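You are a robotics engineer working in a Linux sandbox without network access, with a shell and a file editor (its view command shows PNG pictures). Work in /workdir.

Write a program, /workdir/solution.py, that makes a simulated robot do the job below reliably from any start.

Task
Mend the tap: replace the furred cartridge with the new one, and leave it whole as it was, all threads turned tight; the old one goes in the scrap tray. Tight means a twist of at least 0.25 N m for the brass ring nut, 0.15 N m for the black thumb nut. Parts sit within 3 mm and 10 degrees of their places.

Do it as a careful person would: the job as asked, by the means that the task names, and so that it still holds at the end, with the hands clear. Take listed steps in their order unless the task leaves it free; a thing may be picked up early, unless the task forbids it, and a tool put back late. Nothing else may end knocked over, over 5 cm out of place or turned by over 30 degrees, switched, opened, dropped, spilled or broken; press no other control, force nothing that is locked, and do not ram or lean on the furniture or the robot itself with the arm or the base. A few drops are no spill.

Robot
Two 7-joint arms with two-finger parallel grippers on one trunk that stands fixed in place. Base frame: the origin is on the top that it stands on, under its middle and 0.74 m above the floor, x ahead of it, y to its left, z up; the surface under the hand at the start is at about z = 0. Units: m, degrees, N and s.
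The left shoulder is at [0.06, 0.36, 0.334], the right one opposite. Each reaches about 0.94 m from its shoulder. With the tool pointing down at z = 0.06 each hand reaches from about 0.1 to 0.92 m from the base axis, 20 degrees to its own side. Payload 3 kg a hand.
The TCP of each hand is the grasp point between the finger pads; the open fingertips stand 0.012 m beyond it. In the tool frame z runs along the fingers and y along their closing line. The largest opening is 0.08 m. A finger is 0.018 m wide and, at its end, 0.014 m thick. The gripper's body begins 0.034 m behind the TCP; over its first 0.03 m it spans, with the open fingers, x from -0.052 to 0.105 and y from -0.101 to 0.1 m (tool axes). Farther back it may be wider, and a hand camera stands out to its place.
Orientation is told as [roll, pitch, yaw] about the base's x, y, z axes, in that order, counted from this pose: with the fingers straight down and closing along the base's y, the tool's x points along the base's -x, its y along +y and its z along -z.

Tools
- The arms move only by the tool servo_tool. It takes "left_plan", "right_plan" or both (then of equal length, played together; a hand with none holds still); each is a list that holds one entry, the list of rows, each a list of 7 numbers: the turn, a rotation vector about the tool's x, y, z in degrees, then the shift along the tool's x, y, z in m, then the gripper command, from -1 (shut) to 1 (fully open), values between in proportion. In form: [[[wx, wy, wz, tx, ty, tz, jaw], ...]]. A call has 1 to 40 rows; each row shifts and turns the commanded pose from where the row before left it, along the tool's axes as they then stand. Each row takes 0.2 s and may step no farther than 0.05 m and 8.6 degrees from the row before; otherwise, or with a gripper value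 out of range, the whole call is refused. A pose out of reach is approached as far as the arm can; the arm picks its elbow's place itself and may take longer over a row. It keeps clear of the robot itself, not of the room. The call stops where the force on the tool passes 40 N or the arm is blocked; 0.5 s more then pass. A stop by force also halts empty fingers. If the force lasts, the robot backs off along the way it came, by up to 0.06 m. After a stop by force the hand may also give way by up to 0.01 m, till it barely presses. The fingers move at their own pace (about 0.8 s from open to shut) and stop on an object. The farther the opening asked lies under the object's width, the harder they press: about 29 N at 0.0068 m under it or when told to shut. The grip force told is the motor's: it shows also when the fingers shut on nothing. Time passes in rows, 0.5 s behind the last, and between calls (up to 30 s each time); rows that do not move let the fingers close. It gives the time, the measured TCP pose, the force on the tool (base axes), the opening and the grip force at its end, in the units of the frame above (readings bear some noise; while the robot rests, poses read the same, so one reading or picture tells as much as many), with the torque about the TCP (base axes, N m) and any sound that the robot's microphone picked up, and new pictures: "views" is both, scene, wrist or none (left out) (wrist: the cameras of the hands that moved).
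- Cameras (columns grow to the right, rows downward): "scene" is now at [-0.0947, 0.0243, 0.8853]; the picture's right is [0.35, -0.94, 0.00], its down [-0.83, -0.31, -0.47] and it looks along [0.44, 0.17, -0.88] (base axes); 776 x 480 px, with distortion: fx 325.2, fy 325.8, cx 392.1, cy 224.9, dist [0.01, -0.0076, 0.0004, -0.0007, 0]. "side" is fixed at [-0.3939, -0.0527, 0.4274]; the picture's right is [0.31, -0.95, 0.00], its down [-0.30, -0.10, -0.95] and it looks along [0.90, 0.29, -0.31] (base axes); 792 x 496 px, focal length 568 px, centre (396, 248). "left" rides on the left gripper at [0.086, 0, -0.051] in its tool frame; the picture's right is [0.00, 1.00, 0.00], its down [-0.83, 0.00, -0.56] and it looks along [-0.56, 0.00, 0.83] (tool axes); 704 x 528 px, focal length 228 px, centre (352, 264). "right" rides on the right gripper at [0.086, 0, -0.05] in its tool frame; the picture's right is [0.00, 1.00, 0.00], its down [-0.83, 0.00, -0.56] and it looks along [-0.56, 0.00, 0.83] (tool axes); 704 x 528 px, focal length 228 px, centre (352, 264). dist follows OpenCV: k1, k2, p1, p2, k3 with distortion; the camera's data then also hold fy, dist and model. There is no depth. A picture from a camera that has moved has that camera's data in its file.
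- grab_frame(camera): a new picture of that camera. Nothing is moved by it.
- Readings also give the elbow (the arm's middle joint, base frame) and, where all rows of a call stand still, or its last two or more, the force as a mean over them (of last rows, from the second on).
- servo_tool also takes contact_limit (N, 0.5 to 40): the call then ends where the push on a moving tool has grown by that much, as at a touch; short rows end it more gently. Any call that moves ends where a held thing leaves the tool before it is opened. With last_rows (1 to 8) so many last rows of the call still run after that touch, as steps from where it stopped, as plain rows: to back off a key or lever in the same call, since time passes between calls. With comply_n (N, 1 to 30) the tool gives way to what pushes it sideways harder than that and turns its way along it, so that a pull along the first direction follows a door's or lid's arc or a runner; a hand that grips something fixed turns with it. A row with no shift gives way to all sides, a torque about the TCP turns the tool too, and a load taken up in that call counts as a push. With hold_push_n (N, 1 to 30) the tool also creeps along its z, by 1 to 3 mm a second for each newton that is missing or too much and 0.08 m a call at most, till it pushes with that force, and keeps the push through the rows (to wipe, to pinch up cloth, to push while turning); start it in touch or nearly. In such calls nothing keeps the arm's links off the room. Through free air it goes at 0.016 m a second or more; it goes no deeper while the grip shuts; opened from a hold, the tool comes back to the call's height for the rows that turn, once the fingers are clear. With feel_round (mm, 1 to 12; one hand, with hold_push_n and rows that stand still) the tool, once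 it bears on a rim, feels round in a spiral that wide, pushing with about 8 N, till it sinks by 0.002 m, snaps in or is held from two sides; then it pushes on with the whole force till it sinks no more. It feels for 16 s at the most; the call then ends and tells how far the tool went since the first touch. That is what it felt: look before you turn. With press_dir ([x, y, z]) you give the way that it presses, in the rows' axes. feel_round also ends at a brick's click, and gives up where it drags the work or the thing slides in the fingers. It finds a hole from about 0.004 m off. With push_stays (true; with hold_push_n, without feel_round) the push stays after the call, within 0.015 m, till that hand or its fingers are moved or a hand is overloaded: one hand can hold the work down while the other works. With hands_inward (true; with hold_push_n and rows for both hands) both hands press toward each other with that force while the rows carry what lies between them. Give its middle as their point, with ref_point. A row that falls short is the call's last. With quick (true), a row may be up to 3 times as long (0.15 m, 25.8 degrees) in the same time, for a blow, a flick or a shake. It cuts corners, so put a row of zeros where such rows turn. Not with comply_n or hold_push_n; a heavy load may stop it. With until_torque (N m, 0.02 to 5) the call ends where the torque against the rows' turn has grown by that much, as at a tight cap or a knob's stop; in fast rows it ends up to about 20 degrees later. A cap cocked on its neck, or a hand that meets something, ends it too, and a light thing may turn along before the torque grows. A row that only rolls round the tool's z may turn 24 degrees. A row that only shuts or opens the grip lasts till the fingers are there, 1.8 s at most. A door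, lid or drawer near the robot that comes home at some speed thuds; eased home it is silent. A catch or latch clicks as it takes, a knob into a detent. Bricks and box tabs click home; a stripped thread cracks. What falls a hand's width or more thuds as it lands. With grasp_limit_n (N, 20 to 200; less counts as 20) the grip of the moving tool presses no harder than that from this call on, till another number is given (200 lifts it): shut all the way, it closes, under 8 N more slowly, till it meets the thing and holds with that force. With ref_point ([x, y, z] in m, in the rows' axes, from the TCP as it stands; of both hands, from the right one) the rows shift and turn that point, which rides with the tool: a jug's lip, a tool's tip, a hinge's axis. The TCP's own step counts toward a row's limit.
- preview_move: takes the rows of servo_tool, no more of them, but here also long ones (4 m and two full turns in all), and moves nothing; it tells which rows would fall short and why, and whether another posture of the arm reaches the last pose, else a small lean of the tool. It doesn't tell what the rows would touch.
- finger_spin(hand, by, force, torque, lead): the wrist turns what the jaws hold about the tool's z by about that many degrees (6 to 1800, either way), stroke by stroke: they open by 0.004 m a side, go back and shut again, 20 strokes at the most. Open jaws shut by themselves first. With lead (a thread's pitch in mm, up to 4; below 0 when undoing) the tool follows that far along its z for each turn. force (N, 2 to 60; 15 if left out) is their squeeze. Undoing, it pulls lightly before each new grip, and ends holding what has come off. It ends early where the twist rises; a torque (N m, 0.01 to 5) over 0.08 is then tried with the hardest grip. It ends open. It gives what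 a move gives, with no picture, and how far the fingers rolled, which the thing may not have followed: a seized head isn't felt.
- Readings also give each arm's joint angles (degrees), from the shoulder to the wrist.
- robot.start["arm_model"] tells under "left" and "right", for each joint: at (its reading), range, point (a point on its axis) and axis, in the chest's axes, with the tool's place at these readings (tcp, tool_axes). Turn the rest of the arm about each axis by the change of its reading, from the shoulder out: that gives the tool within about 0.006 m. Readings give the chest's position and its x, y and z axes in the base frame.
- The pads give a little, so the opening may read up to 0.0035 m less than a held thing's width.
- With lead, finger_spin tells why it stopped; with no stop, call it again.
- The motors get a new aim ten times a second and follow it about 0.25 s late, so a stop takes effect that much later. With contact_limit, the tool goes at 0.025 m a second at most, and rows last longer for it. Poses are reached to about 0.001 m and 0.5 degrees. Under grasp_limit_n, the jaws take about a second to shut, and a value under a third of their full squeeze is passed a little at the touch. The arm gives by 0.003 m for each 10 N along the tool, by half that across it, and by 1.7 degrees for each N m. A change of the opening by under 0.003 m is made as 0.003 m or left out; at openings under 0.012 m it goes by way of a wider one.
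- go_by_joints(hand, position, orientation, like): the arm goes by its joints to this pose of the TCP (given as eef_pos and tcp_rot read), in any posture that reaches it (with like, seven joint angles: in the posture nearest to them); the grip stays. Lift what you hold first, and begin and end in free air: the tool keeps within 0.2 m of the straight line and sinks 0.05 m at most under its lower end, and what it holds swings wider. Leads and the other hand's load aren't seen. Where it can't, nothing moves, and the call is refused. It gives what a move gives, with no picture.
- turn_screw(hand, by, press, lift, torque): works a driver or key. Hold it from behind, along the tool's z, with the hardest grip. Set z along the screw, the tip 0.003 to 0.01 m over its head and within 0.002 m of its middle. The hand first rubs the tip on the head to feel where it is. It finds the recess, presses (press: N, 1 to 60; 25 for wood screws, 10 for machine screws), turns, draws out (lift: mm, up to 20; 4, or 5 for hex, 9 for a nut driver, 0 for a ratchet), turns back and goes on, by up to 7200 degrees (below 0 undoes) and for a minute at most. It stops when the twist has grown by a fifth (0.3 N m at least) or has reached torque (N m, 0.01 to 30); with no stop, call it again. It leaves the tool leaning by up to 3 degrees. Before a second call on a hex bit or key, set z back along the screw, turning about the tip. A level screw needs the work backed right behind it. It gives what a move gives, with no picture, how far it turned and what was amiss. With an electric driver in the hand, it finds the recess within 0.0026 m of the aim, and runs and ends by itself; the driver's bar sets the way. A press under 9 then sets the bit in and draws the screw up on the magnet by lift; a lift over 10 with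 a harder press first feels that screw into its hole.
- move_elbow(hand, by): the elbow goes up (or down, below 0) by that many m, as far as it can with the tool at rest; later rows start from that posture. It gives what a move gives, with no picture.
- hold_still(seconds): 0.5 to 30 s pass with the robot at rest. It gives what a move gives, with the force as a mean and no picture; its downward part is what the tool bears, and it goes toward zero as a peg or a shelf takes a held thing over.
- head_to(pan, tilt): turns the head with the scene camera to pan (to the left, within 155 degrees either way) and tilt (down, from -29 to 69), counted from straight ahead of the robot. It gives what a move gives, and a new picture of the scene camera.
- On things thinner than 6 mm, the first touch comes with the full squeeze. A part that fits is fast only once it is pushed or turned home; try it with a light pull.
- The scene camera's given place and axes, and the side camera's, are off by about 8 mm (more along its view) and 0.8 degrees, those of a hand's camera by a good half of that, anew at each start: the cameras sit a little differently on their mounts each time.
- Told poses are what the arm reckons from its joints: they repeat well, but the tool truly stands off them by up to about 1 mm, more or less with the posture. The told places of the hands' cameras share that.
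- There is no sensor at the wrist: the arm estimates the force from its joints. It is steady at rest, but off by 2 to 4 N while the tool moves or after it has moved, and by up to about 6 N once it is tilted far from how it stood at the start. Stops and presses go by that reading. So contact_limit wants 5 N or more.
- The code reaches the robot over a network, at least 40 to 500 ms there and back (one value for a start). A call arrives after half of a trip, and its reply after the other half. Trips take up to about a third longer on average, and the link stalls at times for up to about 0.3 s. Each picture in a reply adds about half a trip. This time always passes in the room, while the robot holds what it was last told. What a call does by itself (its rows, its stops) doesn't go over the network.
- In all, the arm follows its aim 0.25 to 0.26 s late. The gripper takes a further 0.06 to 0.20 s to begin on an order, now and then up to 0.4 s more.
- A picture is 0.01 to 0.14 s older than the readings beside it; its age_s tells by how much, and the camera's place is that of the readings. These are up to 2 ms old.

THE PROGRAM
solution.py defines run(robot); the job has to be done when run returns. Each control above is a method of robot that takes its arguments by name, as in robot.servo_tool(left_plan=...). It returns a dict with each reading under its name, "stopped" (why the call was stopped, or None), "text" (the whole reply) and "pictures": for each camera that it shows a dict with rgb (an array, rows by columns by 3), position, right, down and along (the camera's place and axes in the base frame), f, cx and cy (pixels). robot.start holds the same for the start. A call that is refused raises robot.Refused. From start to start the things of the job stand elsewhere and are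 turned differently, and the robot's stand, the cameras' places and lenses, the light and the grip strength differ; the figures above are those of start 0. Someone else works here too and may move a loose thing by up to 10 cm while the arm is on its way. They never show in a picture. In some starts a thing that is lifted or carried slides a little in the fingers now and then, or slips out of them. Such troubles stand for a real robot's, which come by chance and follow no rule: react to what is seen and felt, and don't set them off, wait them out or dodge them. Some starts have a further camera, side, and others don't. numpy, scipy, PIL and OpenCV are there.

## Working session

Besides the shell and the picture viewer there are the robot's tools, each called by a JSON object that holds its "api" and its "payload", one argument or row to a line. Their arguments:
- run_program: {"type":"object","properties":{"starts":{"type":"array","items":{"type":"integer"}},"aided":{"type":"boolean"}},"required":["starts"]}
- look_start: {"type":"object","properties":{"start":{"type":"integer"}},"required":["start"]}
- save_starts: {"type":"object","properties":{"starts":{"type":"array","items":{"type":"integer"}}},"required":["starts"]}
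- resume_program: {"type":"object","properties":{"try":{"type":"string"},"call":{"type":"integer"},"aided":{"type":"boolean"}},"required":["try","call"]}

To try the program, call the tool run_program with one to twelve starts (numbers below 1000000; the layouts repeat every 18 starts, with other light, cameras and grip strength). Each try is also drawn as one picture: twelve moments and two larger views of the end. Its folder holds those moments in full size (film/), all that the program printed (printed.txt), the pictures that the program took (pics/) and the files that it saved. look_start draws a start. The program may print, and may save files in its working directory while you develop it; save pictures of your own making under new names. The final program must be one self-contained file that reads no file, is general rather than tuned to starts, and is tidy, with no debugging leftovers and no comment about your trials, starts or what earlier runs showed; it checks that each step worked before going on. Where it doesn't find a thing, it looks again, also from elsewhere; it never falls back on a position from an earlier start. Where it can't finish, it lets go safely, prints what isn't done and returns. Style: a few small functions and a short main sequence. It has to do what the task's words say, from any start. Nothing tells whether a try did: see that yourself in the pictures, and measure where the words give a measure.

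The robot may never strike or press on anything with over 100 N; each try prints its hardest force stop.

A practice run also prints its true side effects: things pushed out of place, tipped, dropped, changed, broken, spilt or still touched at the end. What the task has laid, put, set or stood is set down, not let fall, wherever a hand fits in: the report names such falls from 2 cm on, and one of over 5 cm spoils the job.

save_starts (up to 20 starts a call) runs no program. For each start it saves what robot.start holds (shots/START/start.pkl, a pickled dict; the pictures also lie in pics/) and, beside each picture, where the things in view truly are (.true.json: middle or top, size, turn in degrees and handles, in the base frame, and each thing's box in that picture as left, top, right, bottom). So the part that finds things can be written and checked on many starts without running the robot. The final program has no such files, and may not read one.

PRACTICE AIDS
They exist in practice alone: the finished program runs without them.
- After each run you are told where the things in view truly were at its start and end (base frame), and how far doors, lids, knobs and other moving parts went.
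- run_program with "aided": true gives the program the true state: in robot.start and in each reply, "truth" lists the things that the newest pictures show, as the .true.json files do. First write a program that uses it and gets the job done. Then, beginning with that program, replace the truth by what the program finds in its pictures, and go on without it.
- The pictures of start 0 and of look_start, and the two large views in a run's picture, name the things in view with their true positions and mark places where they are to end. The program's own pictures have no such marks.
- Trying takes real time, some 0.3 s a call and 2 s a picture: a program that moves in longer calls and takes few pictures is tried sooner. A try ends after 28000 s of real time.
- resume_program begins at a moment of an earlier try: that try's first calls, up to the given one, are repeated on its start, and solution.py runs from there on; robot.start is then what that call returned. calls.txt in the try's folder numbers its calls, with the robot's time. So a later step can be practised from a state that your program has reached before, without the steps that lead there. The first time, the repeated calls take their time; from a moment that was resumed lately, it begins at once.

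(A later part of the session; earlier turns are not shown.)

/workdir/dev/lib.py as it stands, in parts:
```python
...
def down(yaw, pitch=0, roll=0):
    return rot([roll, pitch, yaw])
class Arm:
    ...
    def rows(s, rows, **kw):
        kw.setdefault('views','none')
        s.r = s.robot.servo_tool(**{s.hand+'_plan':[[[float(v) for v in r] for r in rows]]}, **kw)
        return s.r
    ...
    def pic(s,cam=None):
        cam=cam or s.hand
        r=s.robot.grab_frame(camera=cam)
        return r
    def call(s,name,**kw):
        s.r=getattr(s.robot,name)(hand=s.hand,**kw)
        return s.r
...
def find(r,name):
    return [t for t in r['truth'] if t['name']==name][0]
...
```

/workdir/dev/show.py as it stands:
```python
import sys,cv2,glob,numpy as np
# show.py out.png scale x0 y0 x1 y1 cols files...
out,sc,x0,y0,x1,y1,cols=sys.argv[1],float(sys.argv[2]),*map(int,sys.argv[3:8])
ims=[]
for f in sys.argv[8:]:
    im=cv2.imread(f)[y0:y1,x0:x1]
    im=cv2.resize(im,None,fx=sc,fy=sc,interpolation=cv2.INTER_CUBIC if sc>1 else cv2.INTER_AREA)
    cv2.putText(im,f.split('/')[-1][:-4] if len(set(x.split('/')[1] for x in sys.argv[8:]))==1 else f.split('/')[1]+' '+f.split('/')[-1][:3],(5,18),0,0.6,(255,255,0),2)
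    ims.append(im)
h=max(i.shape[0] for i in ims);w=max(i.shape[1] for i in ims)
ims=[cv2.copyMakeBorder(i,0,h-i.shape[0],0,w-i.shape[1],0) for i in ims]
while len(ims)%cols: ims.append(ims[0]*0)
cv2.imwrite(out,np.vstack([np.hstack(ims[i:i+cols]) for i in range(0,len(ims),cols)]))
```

View /tmp/a.png

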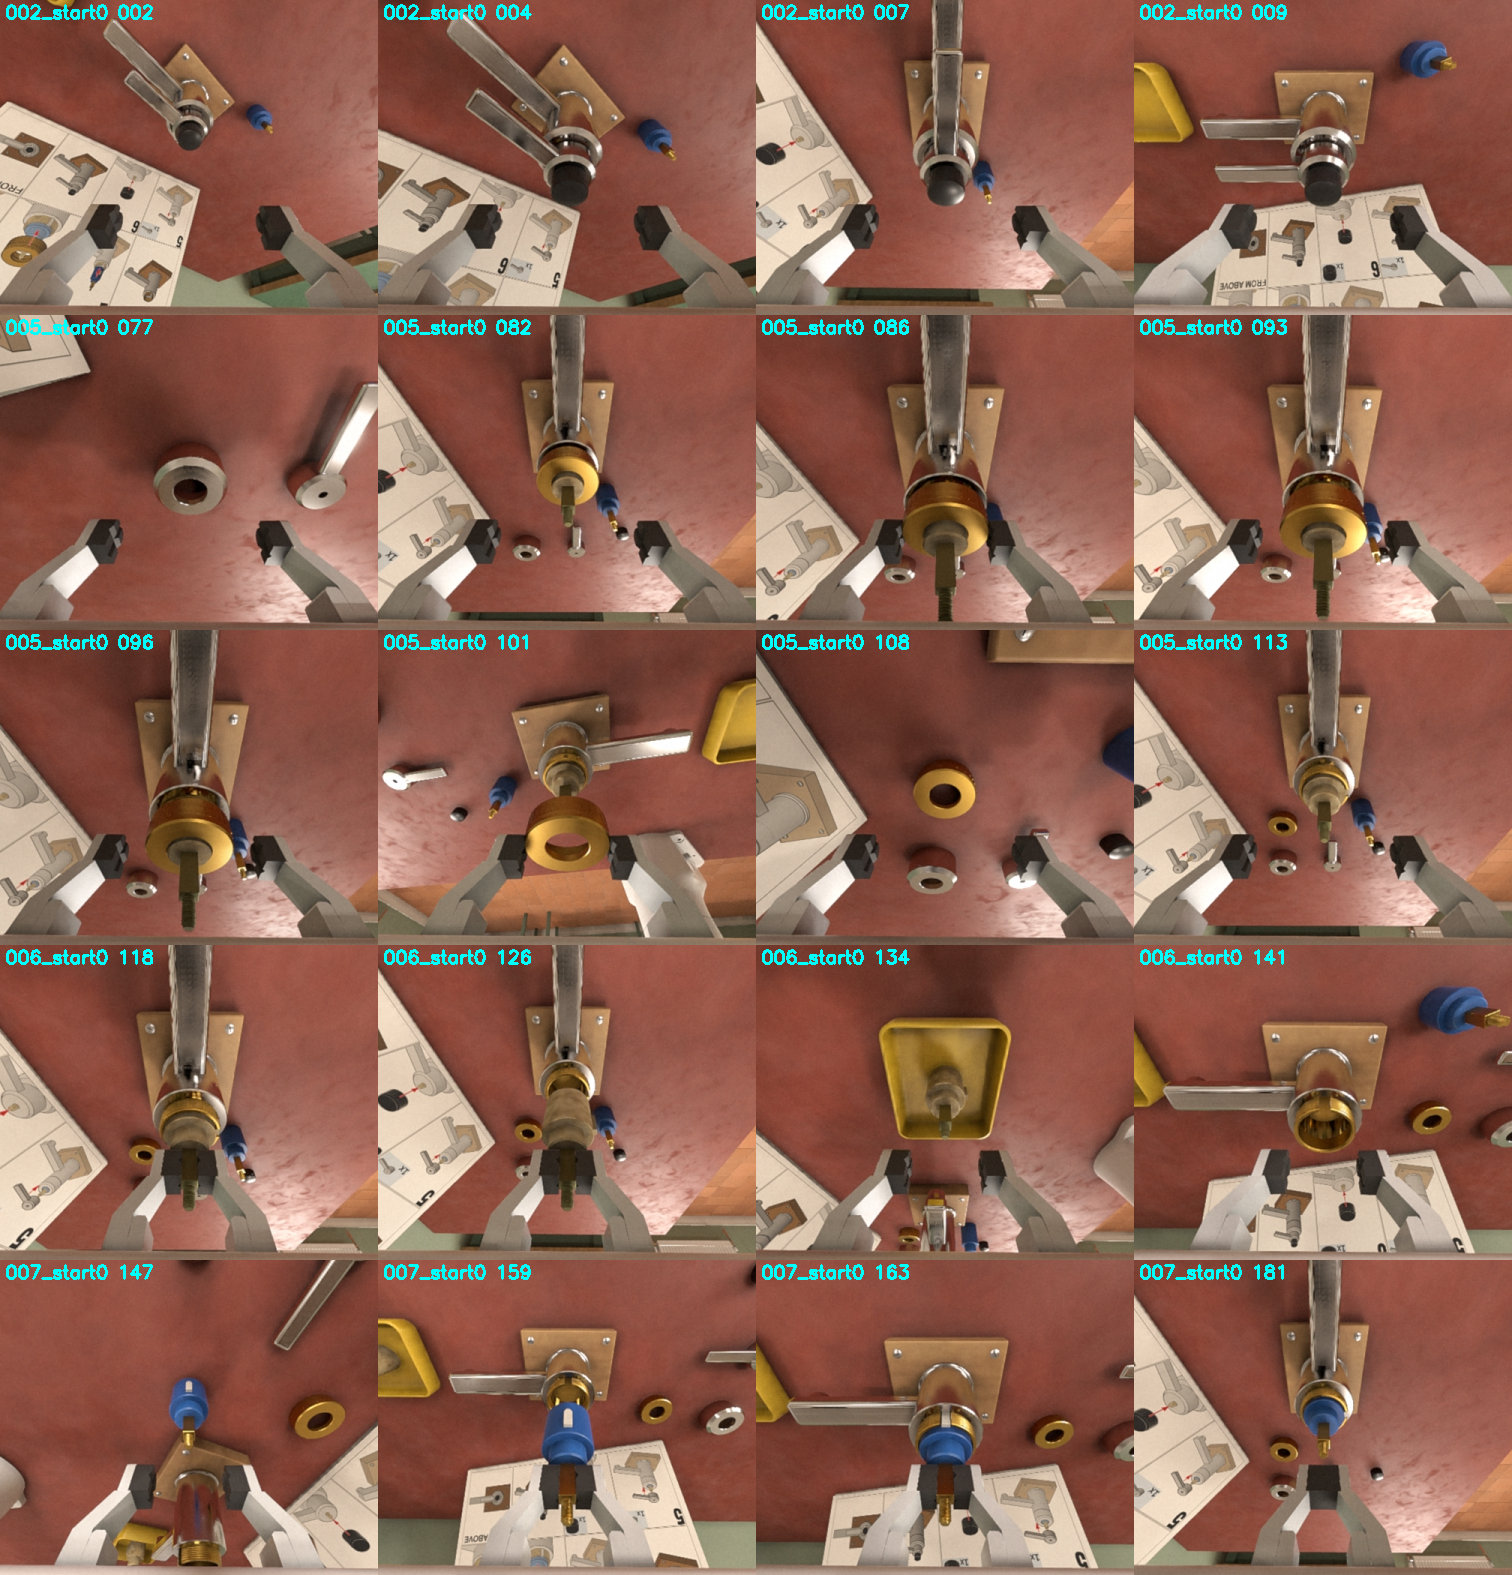

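```bash
cd /workdir; for s in 3 6 8; do echo == $s; cut -c1-260 runs/013_start$s/printed.txt | grep -v '^more\|^less\|^try\|^stopped' | sed -e 's/wall [0-9]* //' | head -7; done; sed -n 1,200p runs/013_start3/calls.txt | cut -c1-200 | sed -n '38,60p'; ls runs/013_start3/film; tail -5 runs/013_start3/printed.txt | cut -c1-600
```

```text
== 3
off t 76.4 p [  0.8   0.8 166.9] yaw -94.8 F [-1.  -0.3  1. ] Tz -0.13 gap 0.0377 | [  0.   0. 161.] 85.0 0  ['fingers rolled: -850.0']
off t 108.5 p [  0.5   0.7 172.6] yaw -94.6 F [-1.4 -0.5 -0.9] Tz -0.07 gap 0.0237 | [  0.   0. 166.] 85.0 0 it has come off its thread and is still  ['fingers rolled: -360.0']
lever [0, 0] 0 0 t 178.1 p [  0.4   0.5 143.9] yaw 134.9 F [-1.1 -0.4 -0.1] Tz -0.02 gap 0.0375 | [ 21. -22. 139.] -46.0 3 stopped in row 18 (right hand): the forc []
lever [0.001, 0] 0 0 t 185.7 p [  0.7   0.5 144.1] yaw 135.0 F [-0.7 -0.9 -1.1] Tz 0.02 gap 0.0375 | [ 22. -22. 139.] -45.0 3 stopped in row 18 (right hand): the forc []
lever [0, 0.0015] 0 0 t 191.7 p [-1.000e-01  1.500e+00  1.586e+02] yaw 135.1 F [ 0.  -0.2  0.4] Tz 0.05 gap 0.0375 | [ 21. -21. 154.] -45.0 3 stopped in row 11 (right hand): the forc []
   feel t 195.8 p [  0.2   0.6 142.7] yaw 135.1 F [-1.  -0.8  1.5] Tz -0.03 gap 0.0375 | [ 22. -22. 138.] -45.0 3 stopped in row 4 (right hand): it sank a []
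lever [-0.002, 0] 0 0 t 201.3 p [ -0.6   0.3 158.2] yaw 135.2 F [0.7 1.2 1. ] Tz -0.03 gap 0.0375 | [ 21. -22. 154.] -45.0 3 stopped in row 13 (right hand): the forc []
== 6
off t 77.1 p [1.00e-01 9.00e-01 1.66e+02] yaw -94.3 F [0.8 0.4 0.5] Tz 0.02 gap 0.0376 | [  0.   0. 161.] 81.0 0  ['fingers rolled: -850.0']
off t 109.5 p [3.000e-01 1.000e-01 1.708e+02] yaw -94.0 F [ 0.  -1.5 -1.4] Tz 0.15 gap 0.0236 | [  0.   0. 166.] 82.0 1 it has come off its thread and is still  ['fingers rolled: -360.0']
lever [0, 0] 0 0 t 183.2 p [  0.3  -0.4 143.9] yaw 135.0 F [-0.7 -1.6 -3.1] Tz 0.04 gap 0.0372 | [ 22. -22. 139.] -45.0 3 stopped in row 18 (right hand): the forc []
lever [0.001, 0] 0 0 t 194.6 p [ 3.00e-01 -1.00e-01  1.43e+02] yaw 135.0 F [-1.  -2.1 -1.8] Tz 0.16 gap 0.0372 | [ 22. -22. 138.] -45.0 3 stopped in row 18 (right hand): the forc []
lever [0, 0.0015] 0 0 t 200.6 p [  0.7   2.  159.5] yaw 135.0 F [ 0.5 -1.3 -3.2] Tz 0.14 gap 0.0372 | [ 22. -20. 155.] -45.0 3 stopped in row 11 (right hand): the forc []
   feel t 206.1 p [  0.5   0.3 142.9] yaw 134.5 F [ 0.8 -0.6 -2.9] Tz 0.13 gap 0.0372 | [ 22. -22. 138.] -46.0 2 stopped in row 4 (right hand): it sank a []
lever [-0.002, 0] 0 0 t 213.1 p [ -1.1  -0.4 158.3] yaw 135.0 F [ 0.4  0.1 -2.4] Tz 0.27 gap 0.0372 | [ 20. -22. 154.] -45.0 3 stopped in row 11 (right hand): the forc []
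== 8
off t 76.6 p [1.000e-01 5.000e-01 1.673e+02] yaw -94.5 F [-0.8  0.5  1.5] Tz 0.01 gap 0.0365 | [  0.   0. 161.] 81.0 0  ['fingers rolled: -850.0']
off t 108.1 p [  0.2   0.  173.4] yaw -94.1 F [-0.7  0.7 -1.3] Tz -0.2 gap 0.0236 | [  0.   0. 168.] 82.0 1 it has come off its thread and is still  ['fingers rolled: -360.0']
lever [0, 0] 0 0 t 177.2 p [  0.    0.6 157.6] yaw 135.4 F [-0.9  2.5  0.4] Tz -0.2 gap 0.0372 | [ 23. -22. 152.] -45.0 3 stopped in row 11 (right hand): the forc []
   feel t 184.4 p [ -0.5   0.9 143.2] yaw 135.0 F [-1.5  2.5  0.1] Tz 0.01 gap 0.0372 | [ 22. -21. 138.] -45.0 3 stopped in row 4 (right hand): it sank a []
lever [0.001, 0] 0 0 t 192.0 p [1.600e+00 1.000e-01 1.582e+02] yaw 135.0 F [-0.5  1.   1.9] Tz 0.05 gap 0.0372 | [ 24. -22. 153.] -45.0 3 stopped in row 11 (right hand): the forc []
   feel t 196.8 p [ -0.7   0.5 143.2] yaw 135.0 F [0.1 1.2 1. ] Tz 0.16 gap 0.0372 | [ 22. -22. 138.] -45.0 3 stopped in row 4 (right hand): it sank a []
lever [0, 0.0015] 0 0 t 205.1 p [ -0.2   0.9 157.9] yaw 134.9 F [-1.3  1.1 -0.5] Tz 0.28 gap 0.0372 | [ 22. -21. 152.] -45.0 3 stopped in row 11 (right hand): the forc []
38 135.3 s servo_tool
39 137.3 s servo_tool
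40 137.4 s grab_frame
41 138.3 s servo_tool
42 139.1 s servo_tool
43 139.9 s servo_tool
44 140.7 s servo_tool
45 141.5 s servo_tool
46 142.3 s servo_tool
47 144.3 s servo_tool
48 144.4 s grab_frame
49 145.2 s servo_tool
50 146.1 s servo_tool
51 146.9 s servo_tool
52 147.7 s servo_tool
53 148.5 s servo_tool
54 149.3 s servo_tool
55 151.2 s servo_tool
56 151.3 s grab_frame
57 152.2 s servo_tool
58 153.9 s servo_tool
59 156.7 s servo_tool
60 157.8 s servo_tool
00_0s.png
01_11s.png
02_109s.png
03_121s.png
04_135s.png
05_152s.png
06_180s.png
07_206s.png
08_236s.png
09_262s.png
10_295s.png
11_316s.png
      TRUE mixer lever [0.34, -0.213, 0.147] [0.099, 0.038, 0.021] yaw -45.0 tilt 6 [0.131, 0.162]
      TRUE chrome cover [0.318, -0.191, 0.112] [0.055, 0.055, 0.028] yaw -45.0 tilt 0 [0.098, 0.126]
      TRUE black thumb nut [0.355, -0.35, 0.009] [0.025, 0.025, 0.017] yaw -55.0 tilt 0 [0.0, 0.017]
      TRUE furred cartridge [0.317, -0.192, 0.117] [0.035, 0.038, 0.079] yaw -45.0 tilt 0 [0.078, 0.157]
lost
```

View /workdir/runs/013_start3/film.png

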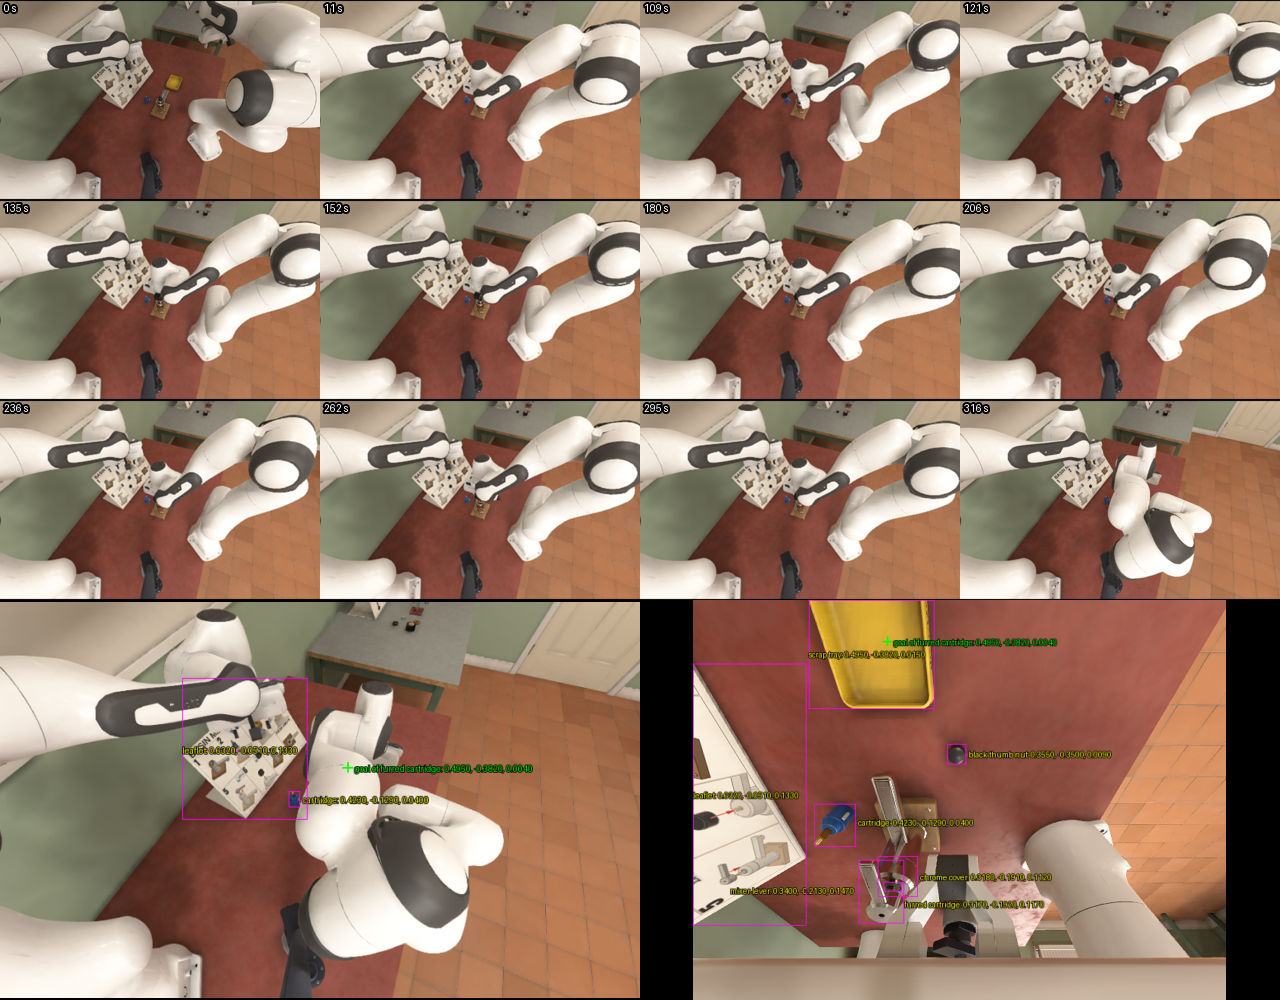

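```bash
cd /workdir; cat > dev/e11.py <<'E'
def log(a,tag):
    r=a.r;h=a.hand
    print('%-26s'%tag,'t%5.0f'%r['t'],np.round(a.p,3),np.round(r[h+'_tcp_rot']).astype(int),'q',np.round(r[h+'_joint angles']).astype(int),'el',np.round(r[h+'_elbow'],2),(r['stopped'] or '')[:150],[l[:200] for l in r['text'].split('\n') if 'short' in l or 'reach' in l])
def run(robot):
    t=find(robot.start,'black thumb nut'); tap=np.array(t['centre'][:2])
    left=tap[1]>0; s=1 if left else -1
    a=Arm(robot,'left' if left else 'right'); sh=np.array([0.06,0.36*s])
    b=np.degrees(np.arctan2(*(tap-sh)[::-1]))
    def go(p,yaw,tag):
        y0=go.yaw
        n=max(1,int(np.ceil(abs(yaw-y0)/100))); p0=a.p
        for i in range(1,n+1): a.go(p0+(np.array(p)-p0)*i/n,down(y0+(yaw-y0)*i/n))
        go.yaw=yaw; log(a,tag+' y%d'%yaw)
    go.yaw=0
    log(a,'start')
    go([*tap,0.3],b,'over')
    go([*tap,0.2],b,'low')
    for i in range(2):
        a.rows([[0,0,0,0,0,0,1]]*15); log(a,'still')
    a.call('move_elbow',by=0.3); log(a,'elbow up')
    a.rows([[0,0,0,0,0,0,1]]*10); log(a,'still')
    go([*tap,0.21],b,'bit')
    for d in (-45,-90,-135,-180,-90,0,45,90,0):
        go([*tap,0.21],b+s*d,'turn')
    a.call('move_elbow',by=0.3); log(a,'elbow up')
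    P=lambda r,be:[sh[0]+r*np.cos(np.radians(be)),sh[1]+r*np.sin(np.radians(be))]
    for d in (0,-100,90):
        be=s*15
        go([*P(0.45,be),0.21],be+s*d,'r.45')
        go([*P(0.45,be),0.06],be+s*d,'r.45 low')
        for r in (0.36,0.32,0.28,0.25,0.45):
            go([*P(r,be),0.06],be+s*d,'r%.2f low'%r)
        go([*P(0.45,be),0.21],be+s*d,'r.45')
        go([*tap,0.21],b+s*d,'tap')
    go([*P(0.45,0),0.25],0,'r.45')
    a.r=robot.go_by_joints(hand=a.hand,position=[*map(float,tap),0.22],orientation=[0,0,float(b)],like=[float(b*1),0,0,165,0,20,0]); log(a,'joints')
    go.yaw=b
    go([*tap,0.2],b,'bit')
    go([*P(0.45,0),0.25],0,'r.45')
    go([*P(1.0,s*10),0.35],0,'far')
    go([*P(0.6,0),0.35],0,'back')
    go([*P(0.6,0),0.35],0,'back')
E
cat dev/lib.py dev/e11.py > solution.py
```

```text
(no output)
```

{"api": "run_program", "payload": {
  "starts": [3,1],
  "aided": true
}}

```text
start 3: the program ran to its end; ended at 102 s after 53 calls; force stops 0; side effects: none; picture: runs/014_start3/film.png
truly, at the start (base frame, m): cartridge middle [0.423, -0.129, 0.04], turned -19.0 degrees; mixer lever middle [0.34, -0.212, 0.139], turned -45.0 degrees; chrome cover middle [0.318, -0.191, 0.112], turned -45.0 degrees; black thumb nut middle [0.318, -0.191, 0.158], turned -45.0 degrees; mixer scrap top [0.495, -0.382, 0.004], turned -45.0 degrees; leaflet middle [0.632, -0.051, 0.133], turned -52.0 degrees; scrap tray middle [0.495, -0.382, 0.015], turned -45.0 degrees
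truly, at the end (base frame, m): cartridge middle [0.423, -0.129, 0.04], turned -19.0 degrees; mixer lever middle [0.34, -0.212, 0.139], turned -45.0 degrees; chrome cover middle [0.318, -0.191, 0.112], turned -45.0 degrees; black thumb nut middle [0.318, -0.191, 0.158], turned -45.0 degrees; mixer scrap top [0.495, -0.382, 0.004], turned -45.0 degrees; leaflet middle [0.632, -0.051, 0.133], turned -52.0 degrees; scrap tray middle [0.495, -0.382, 0.015], turned -45.0 degrees
.26 -0.23  0.56]  []
r.45 y85                   t   64 [ 0.494 -0.477  0.21 ] [ 0  0 85] q [  85   32 -100  143   42   51 -130] el [ 0.15 -0.21  0.61]  []
tap y133                   t   66 [ 0.318 -0.19   0.209] [  0   0 133] q [ 154   64 -114  165   61   71 -144] el [-0.15 -0.17  0.5 ]  []
r.45 y-105                 t   74 [ 0.494 -0.477  0.21 ] [   0    0 -105] q [ 77  69 -98 139  70  79  43] el [ 0.21 -0.1   0.46]  []
r.45 low y-105             t   76 [ 0.496 -0.476  0.06 ] [   0    0 -105] q [ 69  73 -76 138  89  68  38] el [ 0.24 -0.1   0.41]  []
r0.36 low y-105            t   77 [ 0.408 -0.453  0.061] [   0    0 -105] q [ 82  70 -77 154  92  66  35] el [ 0.18 -0.07  0.43]  []
r0.32 low y-105            t   78 [ 0.369 -0.443  0.06 ] [   0    0 -105] q [ 89  68 -77 161  95  65  34] el [ 0.15 -0.06  0.44]  []
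r0.28 low y-105            t   79 [ 0.331 -0.433  0.06 ] [   0    0 -105] q [ 96  66 -77 167  97  64  35] el [ 0.11 -0.06  0.44]  []
r0.25 low y-105            t   80 [ 0.301 -0.425  0.06 ] [   0    0 -105] q [102  64 -77 172  99  63  36] el [ 0.08 -0.06  0.46]  []
r0.45 low y-105            t   82 [ 0.495 -0.477  0.06 ] [   0    0 -105] q [ 69  73 -76 138  88  68  38] el [ 0.24 -0.1   0.41]  []
r.45 y-105                 t   83 [ 0.493 -0.476  0.21 ] [   0    0 -105] q [ 77  69 -99 140  70  79  43] el [ 0.2  -0.1   0.46]  []
tap y-56                   t   86 [ 0.319 -0.19   0.21 ] [  0   0 -57] q [ 152   69 -112  164   64   76   44] el [-0.15 -0.16  0.47]  []
r.45 y0                    t   88 [ 0.511 -0.36   0.251] [0 0 0] q [ 106   34 -108  141   39   57  -29] el [ 0.09 -0.19  0.61]  []
joints                     t   92 [ 0.318 -0.191  0.22 ] [ 0  0 33] q [ 33 -34   0 170   0  44   0] el [-0.03 -0.42  0.64]  []
bit y33                    t   93 [ 0.317 -0.191  0.2  ] [ 0  0 33] q [ 33 -30   1 170   0  40   0] el [-0.02 -0.41  0.65]  []
r.45 y0                    t   95 [ 0.511 -0.36   0.249] [0 0 0] q [ 13 -10 -13 143  -2  47   2] el [ 0.09 -0.37  0.66]  []
far y0                     t   98 [ 0.836 -0.466  0.312] [0 0 0] q [ -5  62 -12  25  11  94 -10] el [ 0.37 -0.4   0.41]  ['right hand out of reach, approached as far as the arm can: row 10 (row 10: the arm is stretched; short by 0.032 m and 0.0 degrees)']
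back y0                    t  101 [ 0.66 -0.36  0.35] [0 0 0] q [  7   8  -8 106   1  66  -1] el [ 0.19 -0.36  0.64]  []
back y0                    t  102 [ 0.66 -0.36  0.35] [0 0 0] q [  7   8  -8 105   1  66  -1] el [ 0.19 -0.36  0.64]  []

start 1: the program ran to its end; ended at 109 s after 53 calls; force stops 0; side effects: none; picture: runs/014_start1/film.png
truly, at the start (base frame, m): cartridge middle [0.425, 0.401, 0.04], turned 69.0 degrees; mixer lever middle [0.353, 0.226, 0.139], turned -135.0 degrees; chrome cover middle [0.375, 0.247, 0.112], turned -135.0 degrees; black thumb nut middle [0.375, 0.247, 0.158], turned -135.0 degrees; mixer scrap top [0.184, 0.071, 0.004], turned -135.0 degrees; leaflet middle [0.588, 0.072, 0.133], turned -152.0 degrees
truly, at the end (base frame, m): cartridge middle [0.307, 0.368, 0.04], turned 67.0 degrees; mixer lever middle [0.353, 0.226, 0.139], turned -135.0 degrees; chrome cover middle [0.375, 0.247, 0.112], turned -135.0 degrees; black thumb nut middle [0.375, 0.247, 0.158], turned -135.0 degrees; mixer scrap top [0.184, 0.071, 0.004], turned -135.0 degrees; leaflet middle [0.588, 0.072, 0.133], turned -152.0 degrees
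[]
r0.45 low y-85             t   67 [0.494 0.476 0.059] [  0   0 -85] q [  52   37  -58  140   62   35 -143] el [0.25 0.23 0.56]  []
r.45 y-85                  t   68 [0.493 0.477 0.211] [  0   0 -85] q [  86   32 -100  143   42   51 -130] el [0.15 0.21 0.61]  []
tap y-119                  t   71 [0.374 0.247 0.209] [   0    0 -120] q [ 142   51 -116  162   53   61 -139] el [-0.07  0.16  0.56]  []
r.45 y105                  t   79 [0.495 0.477 0.21 ] [  0   0 105] q [ 77  69 -98 139  70  79  43] el [0.21 0.1  0.46]  []
r.45 low y105              t   81 [0.495 0.476 0.059] [  0   0 105] q [ 69  72 -76 139  89  68  38] el [0.24 0.1  0.41]  []
r0.36 low y105             t   82 [0.407 0.453 0.061] [  0   0 105] q [ 82  69 -77 154  92  65  35] el [0.18 0.07 0.43]  []
r0.32 low y105             t   83 [0.37  0.443 0.06 ] [  0   0 105] q [ 88  67 -77 161  94  64  35] el [0.15 0.06 0.44]  []
r0.28 low y105             t   84 [0.33  0.432 0.06 ] [  0   0 105] q [ 96  66 -77 167  97  63  35] el [0.11 0.06 0.45]  []
r0.25 low y105             t   85 [0.302 0.425 0.06 ] [  0   0 105] q [102  63 -77 172  99  62  35] el [0.08 0.06 0.46]  []
r0.45 low y105             t   87 [0.495 0.477 0.059] [  0   0 105] q [ 69  72 -76 138  88  68  38] el [0.24 0.1  0.41]  []
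r.45 y105                  t   89 [0.495 0.476 0.211] [  0   0 105] q [ 77  68 -98 139  69  79  43] el [0.2  0.1  0.46]  []
tap y70                    t   92 [0.375 0.246 0.209] [ 0  0 70] q [ 135   64 -110  160   62   72   46] el [-0.08  0.11  0.5 ]  []
r.45 y0                    t   94 [0.511 0.361 0.249] [0 0 0] q [ 105   33 -108  141   39   57  -29] el [0.1  0.19 0.61]  []
joints                     t   99 [0.374 0.247 0.22 ] [  0   0 -20] q [  7 -29  15 165  11  43  -8] el [-0.02  0.35  0.65]  []
bit y-19                   t  100 [0.375 0.247 0.2  ] [  0   0 -20] q [  6 -25  16 166  10  40  -7] el [-0.01  0.34  0.65]  []
r.45 y0                    t  101 [0.511 0.36  0.25 ] [0 0 0] q [ -8 -10   8 143   2  47  -2] el [0.09 0.35 0.66]  []
far y0                     t  105 [0.836 0.466 0.312] [0 0 0] q [-9 60  3 28 -3 92 -7] el [0.37 0.4  0.42]  ['left hand out of reach, approached as far as the arm can: row 10 (row 10: the arm is stretched; short by 0.032 m and 0.0 degrees)']
back y0                    t  108 [0.661 0.36  0.35 ] [0 0 0] q [ -6   8   6 105  -1  66   0] el [0.19 0.36 0.64]  []
back y0                    t  109 [0.66  0.359 0.35 ] [0 0 0] q [ -5   8   6 106  -1  66   1] el [0.19 0.36 0.64]  []
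```

```bash
cd /workdir; head -32 runs/014_start3/printed.txt | cut -c1-150 | sed 's/  */ /g'; echo; head -32 runs/014_start1/printed.txt | cut -c1-150 | sed 's/  */ /g' | head -18
```

```text
start t 0 [ 0.379 -0.531 0.414] [0 0 0] q [-25 -36 -3 141 -2 75 -26] el [-0.05 -0.31 0.64] []
over y33 t 3 [ 0.317 -0.192 0.3 ] [ 0 0 33] q [ 7 -47 26 162 20 64 -17] el [-0.12 -0.35 0.6 ] []
low y33 t 4 [ 0.318 -0.19 0.199] [ 0 0 34] q [ 7 -34 32 170 26 43 -18] el [-0.06 -0.33 0.64] []
still t 8 [ 0.318 -0.19 0.2 ] [ 0 0 34] q [ 7 -34 32 170 26 43 -18] el [-0.06 -0.33 0.64] []
still t 11 [ 0.318 -0.19 0.2 ] [ 0 0 34] q [ 7 -34 32 170 26 43 -18] el [-0.06 -0.33 0.64] []
elbow up t 12 [ 0.318 -0.19 0.2 ] [ 0 0 34] q [ 11 -33 27 170 22 42 -15] el [-0.06 -0.34 0.64] ['right hand out of reach,
still t 15 [ 0.318 -0.19 0.2 ] [ 0 0 34] q [ 11 -33 27 170 22 42 -15] el [-0.06 -0.34 0.64] []
bit y33 t 16 [ 0.318 -0.191 0.21 ] [ 0 0 33] q [ 11 -35 26 169 21 45 -15] el [-0.06 -0.35 0.64] []
turn y78 t 17 [ 0.318 -0.191 0.21 ] [ 0 0 79] q [ 20 -33 16 170 13 43 -54] el [-0.05 -0.38 0.64] []
turn y123 t 19 [ 0.318 -0.191 0.209] [ 0 0 123] q [ 28 -32 6 170 5 42 -93] el [-0.03 -0.4 0.64] []
turn y168 t 21 [ 0.318 -0.191 0.21 ] [ 0 0 168] q [ 36 -32 -4 170 -3 43 -132] el [-0.02 -0.42 0.64] []
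turn y213 t 23 [ 0.318 -0.191 0.21 ] [ 0 0 -147] q [ 45 -33 -14 170 -12 43 -172] el [-0. -0.45 0.64] []
turn y123 t 26 [ 0.318 -0.191 0.21 ] [ 0 0 123] q [ 29 -32 5 170 4 43 -93] el [-0.03 -0.4 0.65] []
turn y33 t 29 [ 0.318 -0.191 0.211] [ 0 0 33] q [ 13 -35 25 169 20 45 -14] el [-0.06 -0.35 0.64] []
turn y-11 t 31 [ 0.318 -0.191 0.209] [ 0 0 -12] q [ 5 -37 34 169 28 46 25] el [-0.08 -0.32 0.63] []
turn y-56 t 33 [ 0.318 -0.191 0.21 ] [ 0 0 -57] q [ -4 -41 44 168 36 50 64] el [-0.1 -0.29 0.61] []
turn y33 t 36 [ 0.318 -0.19 0.21 ] [ 0 0 34] q [ 13 -34 24 169 20 44 -14] el [-0.06 -0.35 0.64] []
elbow up t 37 [ 0.318 -0.19 0.21 ] [ 0 0 34] q [ 20 -33 16 170 13 43 -10] el [-0.05 -0.37 0.64] ['right hand out of reach,
r.45 y-15 t 39 [ 0.494 -0.478 0.21 ] [ 0 0 -15] q [-14 -6 -1 146 0 40 0] el [ 0.11 -0.37 0.66] []
r.45 low y-15 t 41 [ 0.494 -0.477 0.059] [ 0 0 -15] q [-14 17 -1 146 1 17 -1] el [ 0.23 -0.4 0.61] []
r0.36 low y-15 t 42 [ 0.407 -0.453 0.06 ] [ 0 0 -15] q [-14 9 -1 162 1 9 -1] el [ 0.19 -0.39 0.63] []
r0.32 low y-15 t 43 [ 0.369 -0.443 0.06 ] [ 0 0 -15] q [-14 5 -1 169 2 6 -1] el [ 0.17 -0.39 0.64] []
r0.28 low y-15 t 46 [ 0.33 -0.432 0.06 ] [ 0 0 -15] q [ 82 26 -74 168 79 25 -54] el [ 0.16 -0.21 0.61] []
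r0.25 low y-15 t 47 [ 0.302 -0.425 0.06 ] [ 0 0 -15] q [ 88 22 -78 172 83 21 -55] el [ 0.14 -0.23 0.62] []
r0.45 low y-15 t 48 [ 0.495 -0.477 0.06 ] [ 0 0 -15] q [ 56 42 -62 140 68 40 -46] el [ 0.25 -0.2 0.54] []
r.45 y-15 t 50 [ 0.494 -0.476 0.21 ] [ 0 0 -15] q [ 83 38 -98 142 48 55 -35] el [ 0.16 -0.18 0.59] []
tap y33 t 52 [ 0.318 -0.19 0.211] [ 0 0 33] q [ 154 65 -114 164 61 72 -44] el [-0.15 -0.17 0.5 ] []
r.45 y85 t 55 [ 0.495 -0.478 0.21 ] [ 0 0 85] q [ 92 18 -106 144 25 44 -118] el [ 0.14 -0.28 0.64] []
r.45 low y85 t 56 [ 0.495 -0.477 0.06 ] [ 0 0 85] q [ 36 26 -43 143 46 24 -132] el [ 0.25 -0.29 0.59] []
r0.36 low y85 t 58 [ 0.407 -0.453 0.06 ] [ 0 0 85] q [ 42 16 -46 159 48 15 -135] el [ 0.2 -0.31 0.62] []
r0.32 low y85 t 58 [ 0.369 -0.443 0.06 ] [ 0 0 85] q [ 45 10 -47 166 47 10 -133] el [ 0.18 -0.32 0.64] []
r0.28 low y85 t 60 [ 0.33 -0.432 0.06 ] [ 0 0 85] q [ 47 5 -48 173 45 6 -131] el [ 0.16 -0.34 0.64] []

start t 0 [0.415 0.43 0.356] [0 0 0] q [-10 -34 -1 148 0 67 -11] el [-0.05 0.34 0.64] []
over y-19 t 2 [0.375 0.247 0.299] [ 0 0 -20] q [ 7 -38 13 158 9 59 -8] el [-0.07 0.36 0.63] []
low y-19 t 3 [0.375 0.246 0.2 ] [ 0 0 -20] q [ 7 -25 15 166 10 39 -7] el [-0.01 0.35 0.65] []
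still t 7 [0.375 0.246 0.2 ] [ 0 0 -20] q [ 7 -26 15 166 10 39 -7] el [-0.01 0.35 0.65] []
still t 11 [0.375 0.246 0.2 ] [ 0 0 -20] q [ 7 -26 15 166 10 39 -7] el [-0.01 0.35 0.65] []
elbow up t 12 [0.375 0.246 0.2 ] [ 0 0 -20] q [ 7 -26 15 166 10 39 -7] el [-0.01 0.35 0.65] ['left hand out of reach, 
still t 15 [0.375 0.246 0.2 ] [ 0 0 -20] q [ 7 -26 15 166 10 39 -7] el [-0.01 0.35 0.65] []
bit y-19 t 16 [0.375 0.248 0.21 ] [ 0 0 -20] q [ 7 -27 15 166 10 41 -7] el [-0.02 0.35 0.65] []
turn y-64 t 18 [0.375 0.246 0.21 ] [ 0 0 -65] q [ 15 -26 5 166 4 41 -48] el [-0.01 0.37 0.65] []
turn y-109 t 20 [0.375 0.247 0.21 ] [ 0 0 -110] q [ 23 -26 -4 165 -2 41 -88] el [0. 0.39 0.65] []
turn y-154 t 22 [0.375 0.247 0.21 ] [ 0 0 -155] q [ 29 -27 -11 166 -8 41 -129] el [0.01 0.41 0.65] []
turn y-199 t 24 [0.375 0.247 0.21 ] [ 0 0 160] q [ 38 -28 -20 165 -14 42 -170] el [0.01 0.43 0.65] []
turn y-109 t 27 [0.376 0.247 0.21 ] [ 0 0 -110] q [ 22 -26 -3 166 -2 41 -88] el [-0. 0.39 0.65] []
turn y-19 t 30 [0.375 0.247 0.21 ] [ 0 0 -20] q [ 7 -27 14 166 10 41 -7] el [-0.01 0.35 0.65] []
turn y25 t 32 [0.374 0.246 0.21 ] [ 0 0 25] q [ -1 -29 24 166 17 42 32] el [-0.02 0.32 0.65] []
turn y70 t 34 [0.375 0.247 0.21 ] [ 0 0 70] q [ -9 -30 33 164 23 44 73] el [-0.03 0.3 0.64] []
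turn y-19 t 37 [0.375 0.247 0.21 ] [ 0 0 -20] q [ 7 -27 14 166 10 41 -8] el [-0.02 0.35 0.65] []
elbow up t 38 [0.375 0.247 0.21 ] [ 0 0 -20] q [ 7 -27 14 166 10 41 -7] el [-0.02 0.35 0.65] ['left hand out of reach, 
```

```bash
cd /workdir; python3 dev/show.py /tmp/a.png 2.2 150 100 490 370 2 runs/002_start0/pics/{004,009}_left.png runs/006_start0/pics/141_left.png runs/007_start0/pics/159_left.png; python3 - <<'E'
import json
for f in ['002_start0/pics/004','002_start0/pics/009','006_start0/pics/141','007_start0/pics/159']:
    print(open(f'/workdir/runs/{f}_left.json').read())
E
```

```text
{"position": [0.2887, 0.2466, 0.2393], "right": [-0.0011, 1.0, 0.0002], "down": [0.8264, 0.0008, 0.5631], "along": [0.5631, 0.0007, -0.8264], "f": 228.1, "cx": 352.0, "cy": 264.0, "age_s": 0.032}
{"position": [0.3149, 0.3099, 0.2397], "right": [0.713, 0.7012, -0.0005], "down": [0.58, -0.5894, 0.5623], "along": [0.3939, -0.4013, -0.8269], "f": 228.1, "cx": 352.0, "cy": 264.0, "age_s": 0.048}
{"position": [0.3138, 0.3073, 0.1896], "right": [0.7049, 0.7093, 0.0056], "down": [0.5847, -0.5854, 0.5617], "along": [0.4016, -0.3926, -0.8274], "f": 228.1, "cx": 352.0, "cy": 264.0, "age_s": 0.05}
{"position": [0.3137, 0.3085, 0.2494], "right": [0.7051, 0.7091, 0.0021], "down": [0.5843, -0.5828, 0.5648], "along": [0.4017, -0.397, -0.8253], "f": 228.1, "cx": 352.0, "cy": 264.0, "age_s": 0.039}
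```

View /tmp/a.png

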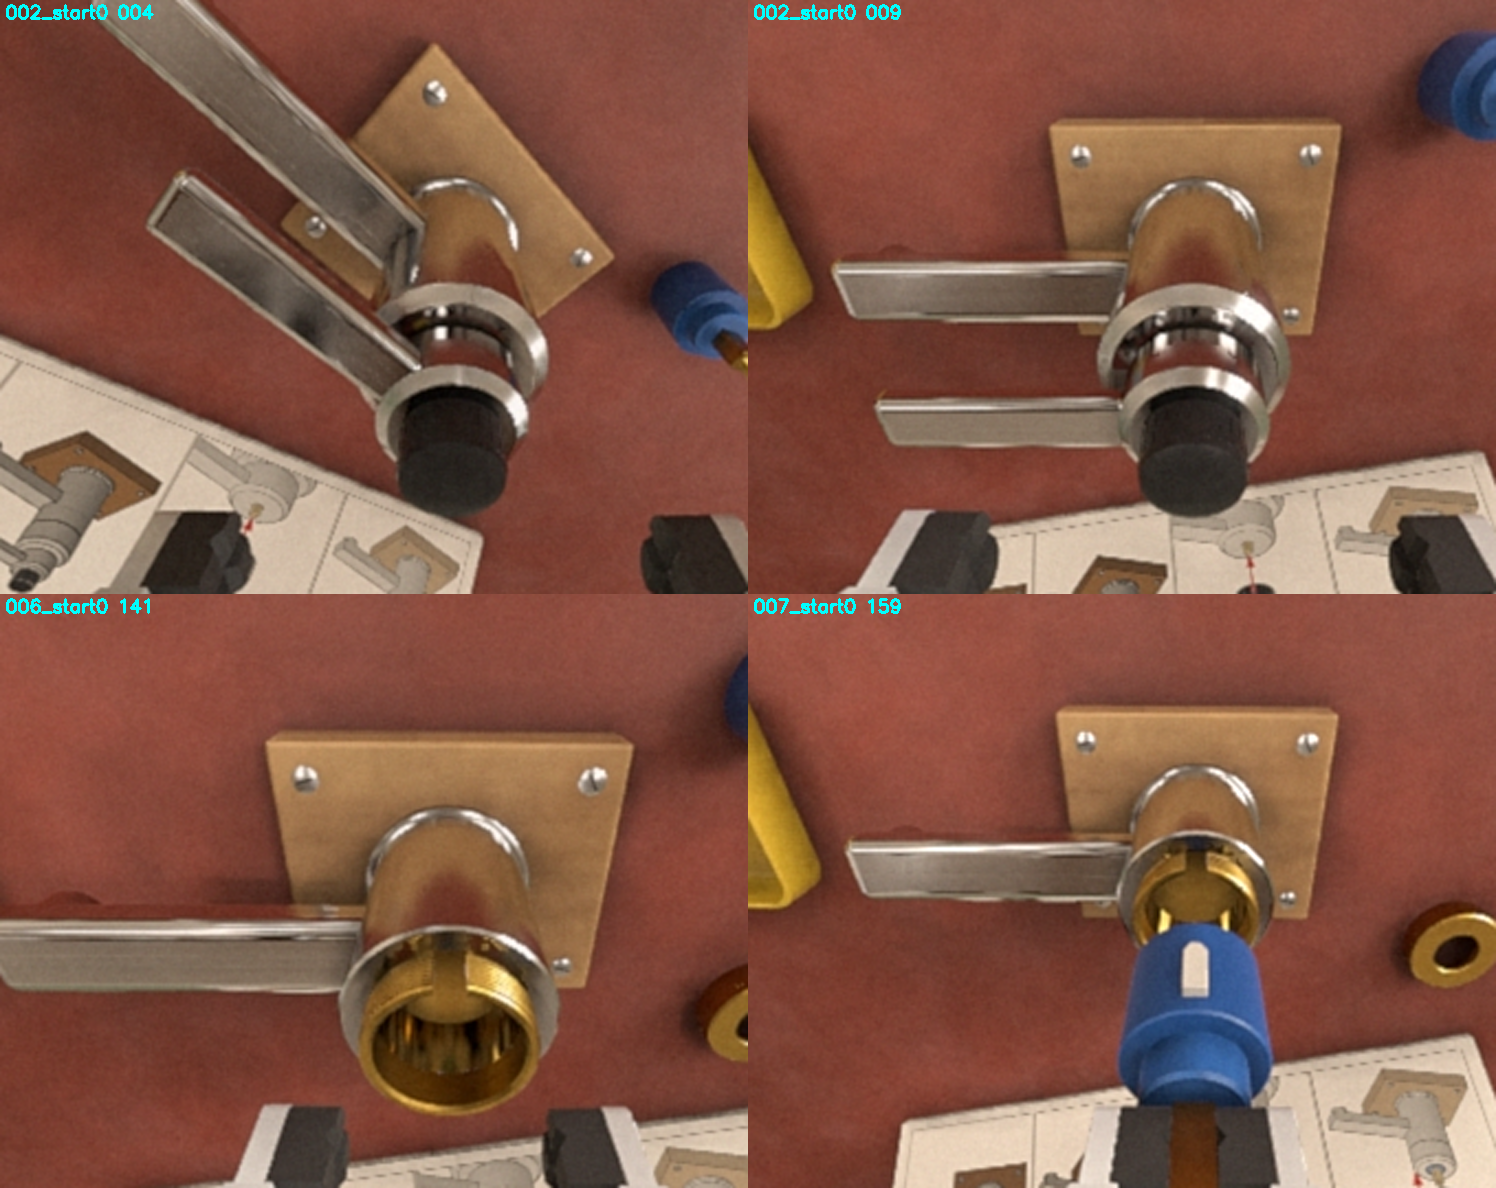

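```bash
cd /workdir; cat > dev/geo.py <<'E'
import json, numpy as np, cv2
from scipy.spatial import ConvexHull
from scipy.spatial.transform import Rotation
from scipy.optimize import least_squares
from scipy.ndimage import map_coordinates
def frame(p=(0,0,0),yaw=0.0):
    T=np.eye(4); T[:3,:3]=Rotation.from_euler('z',yaw,degrees=True).as_matrix(); T[:3,3]=p; return T
def twist(v):
    T=np.eye(4); T[:3,:3]=Rotation.from_rotvec(v[3:]).as_matrix(); T[:3,3]=v[:3]; return T
def apply(T,P): return P@T[:3,:3].T+T[:3,3]
inv=np.linalg.inv
def load(f):
    d=json.load(open(f+'.json')); d['rgb']=cv2.imread(f+'.png')[:,:,::-1].copy(); return d
class View:
    def __init__(s,pic):
        s.pic=pic; s.told=np.eye(4); s.told[:3]=np.array([pic['right'],pic['down'],pic['along'],pic['position']]).T
        s.pose=s.told
        s.f=np.array([pic['f'],pic.get('fy',pic['f'])]); s.c=np.array([pic['cx'],pic['cy']])
        s.img=cv2.GaussianBlur(np.log(pic['rgb'].astype(np.float32)+12),(0,0),0.7)
    def project(s,P,pose=None):
        Q=apply(inv(s.pose if pose is None else pose),P)
        return Q[...,:2]/np.maximum(Q[...,2:],1e-3)*s.f+s.c-0.5
    def ground(s,uv,z):
        d=np.append((np.array(uv)+0.5-s.c)/s.f,1)@s.pose[:3,:3].T
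        return s.pose[:3,3]+d*(z-s.pose[2,3])/d[2]
class Solid:
    def __init__(s,V,colour=None,step=0.002):
        V=np.array(V,float); h=ConvexHull(V); s.V=V; s.colour=colour
        s.planes=np.unique(h.equations.round(7),axis=0); N=h.equations[:,:3]; E=[]
        for i,(tri,nb) in enumerate(zip(h.simplices,h.neighbors)):
            for k,j in enumerate(nb):
                if j>i and N[i]@N[j]<0.9999:
                    a,b=V[np.delete(tri,k)]; L=np.linalg.norm(b-a); n=max(1,int(round(L/step)))
                    E+=[[a+(b-a)*(m+0.5)/n,(b-a)/L,N[i],N[j]] for m in range(n)]
        s.E=np.array(E)
    def hides(s,eye,P):
        room=-(s.planes[:,:3]@eye+s.planes[:,3])-3e-4; rate=(P-eye)@s.planes[:,:3].T
        with np.errstate(divide='ignore',invalid='ignore'): t=room/rate
        return np.where(rate<0,t,0).max(1)<np.where(rate>=0,t,1).min(1).clip(max=1)
def lathe(profile,colour=None,n=36,at=(0,0)):
    a=np.arange(n)*2*np.pi/n
    return Solid([[at[0]+r*np.cos(t),at[1]+r*np.sin(t),z] for r,z in profile for t in a],colour)
def block(x,y,z,colour=None): return Solid([[a,b,c] for a in x for b in y for c in z],colour)
def outline(model,eye,hide=()):
    E=np.concatenate([s.E for s in model]); look=eye-E[:,0]
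    f1,f2=(E[:,2]*look).sum(1)>0,(E[:,3]*look).sum(1)>0
    E=E[(f1!=f2)|(f1&((E[:,2]*E[:,3]).sum(1)<0.9))]
    for s in list(model)+list(hide): E=E[~s.hides(eye,E[:,0])]
    return E[:,0],E[:,1]
def draw(view,items,sc=3,box=None):
    im=cv2.resize(view.pic['rgb'][:,:,::-1],None,fx=sc,fy=sc,interpolation=cv2.INTER_CUBIC); allp=[]
    for model,T in items:
        P,D=outline(model,apply(inv(T),view.pose[:3,3])); uv=view.project(apply(T,P)); allp.append(uv)
        for u in uv:
            if 0<=u[0]<view.img.shape[1] and 0<=u[1]<view.img.shape[0]: cv2.circle(im,tuple(np.round(((u+0.5)*sc-0.5)*16).astype(int)),14,(0,255,0),-1,cv2.LINE_AA,4)
    if box is None:
        uv=np.concatenate(allp); box=[*np.maximum(uv.min(0)-12,0),*(uv.max(0)+12)]
    x0,y0,x1,y1=[int(v*sc) for v in box]
    return im[y0:y1,x0:x1]
def sheet(ims,cols,out='/tmp/a.png'):
    h=max(i.shape[0] for i in ims);w=max(i.shape[1] for i in ims)
    ims=[cv2.copyMakeBorder(i,0,h-i.shape[0],0,w-i.shape[1],0) for i in ims]
    while len(ims)%cols: ims.append(ims[0]*0)
    cv2.imwrite(out,np.vstack([np.hstack(ims[i:i+cols]) for i in range(0,len(ims),cols)]))
E
cat > dev/m1.py <<'E'
import sys; sys.path.insert(0,'/workdir/dev')
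from geo import *
R='/workdir/runs/'
V=[View(load(R+f+'_left')) for f in ['002_start0/pics/004','002_start0/pics/009','006_start0/pics/141','007_start0/pics/159']]
px=lambda i,x,y:(i,np.array([(x-748*(i%2))/2.2+150-0.27,(y-594*(i//2))/2.2+100-0.27]))
obs={'sA':[px(0,434,92),px(1,1080,156),px(2,306,780),px(3,1086,742)],'sB':[px(0,582,258),px(1,1310,154),px(2,593,780),px(3,1307,743)],'sC':[px(1,1291,314),px(2,562,966),px(3,1288,898)],'sD':[px(0,316,227),px(3,1102,903)],
'cA':[px(0,434,48),px(1,1050,127),px(2,266,743),px(3,1058,714)],'cB':[px(0,614,258),px(1,1341,126),px(2,633,745),px(3,1338,714)],'cC':[px(1,1311,334),px(2,587,987),px(3,1308,918)],
'lev1':[px(0,184,174),px(1,876,403)],'lev2':[px(0,147,226),px(1,891,445)],'sp1':[px(1,833,266),px(3,846,845)],'sp2':[px(1,852,320),px(3,863,897)]}
names=list(obs); T=frame([0.375,0.247,0],-135)
def res(x):
    M=twist(x[:6]); r=list(x[:3]/0.004*0.3)+list(x[3:6]/0.008*0.3)
    for k,n in enumerate(names):
        for i,uv in obs[n]: r+=list(V[i].project(apply(T,x[6+3*k:9+3*k]),V[i].told@M)-uv)
    return np.array(r)
s=least_squares(res,np.zeros(6+3*len(names)),x_scale=0.01); print(s.x[:6].round(4),np.abs(s.fun).max())
for k,n in enumerate(names): print(n,(s.x[6+3*k:9+3*k]*1000).round(1))
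E
python3 dev/m1.py
```

```text
[-0.0005  0.0022  0.0017  0.0062 -0.0066 -0.0047] 0.9414929214551364
sA [ 47.7 -38.4  17.6]
sB [-47.9 -38.9  19.6]
sC [-47.4  35.1  21. ]
sD [47.6 36.8 22. ]
cA [ 58.1 -49.6  18.5]
cB [-60.  -49.3  16.4]
cC [-59.8  47.8  18.8]
lev1 [ 77.7  -7.6 143.6]
lev2 [ 77.6   5.4 145. ]
sp1 [140.3  -7.2  58.4]
sp2 [138.   13.7  63.7]
```

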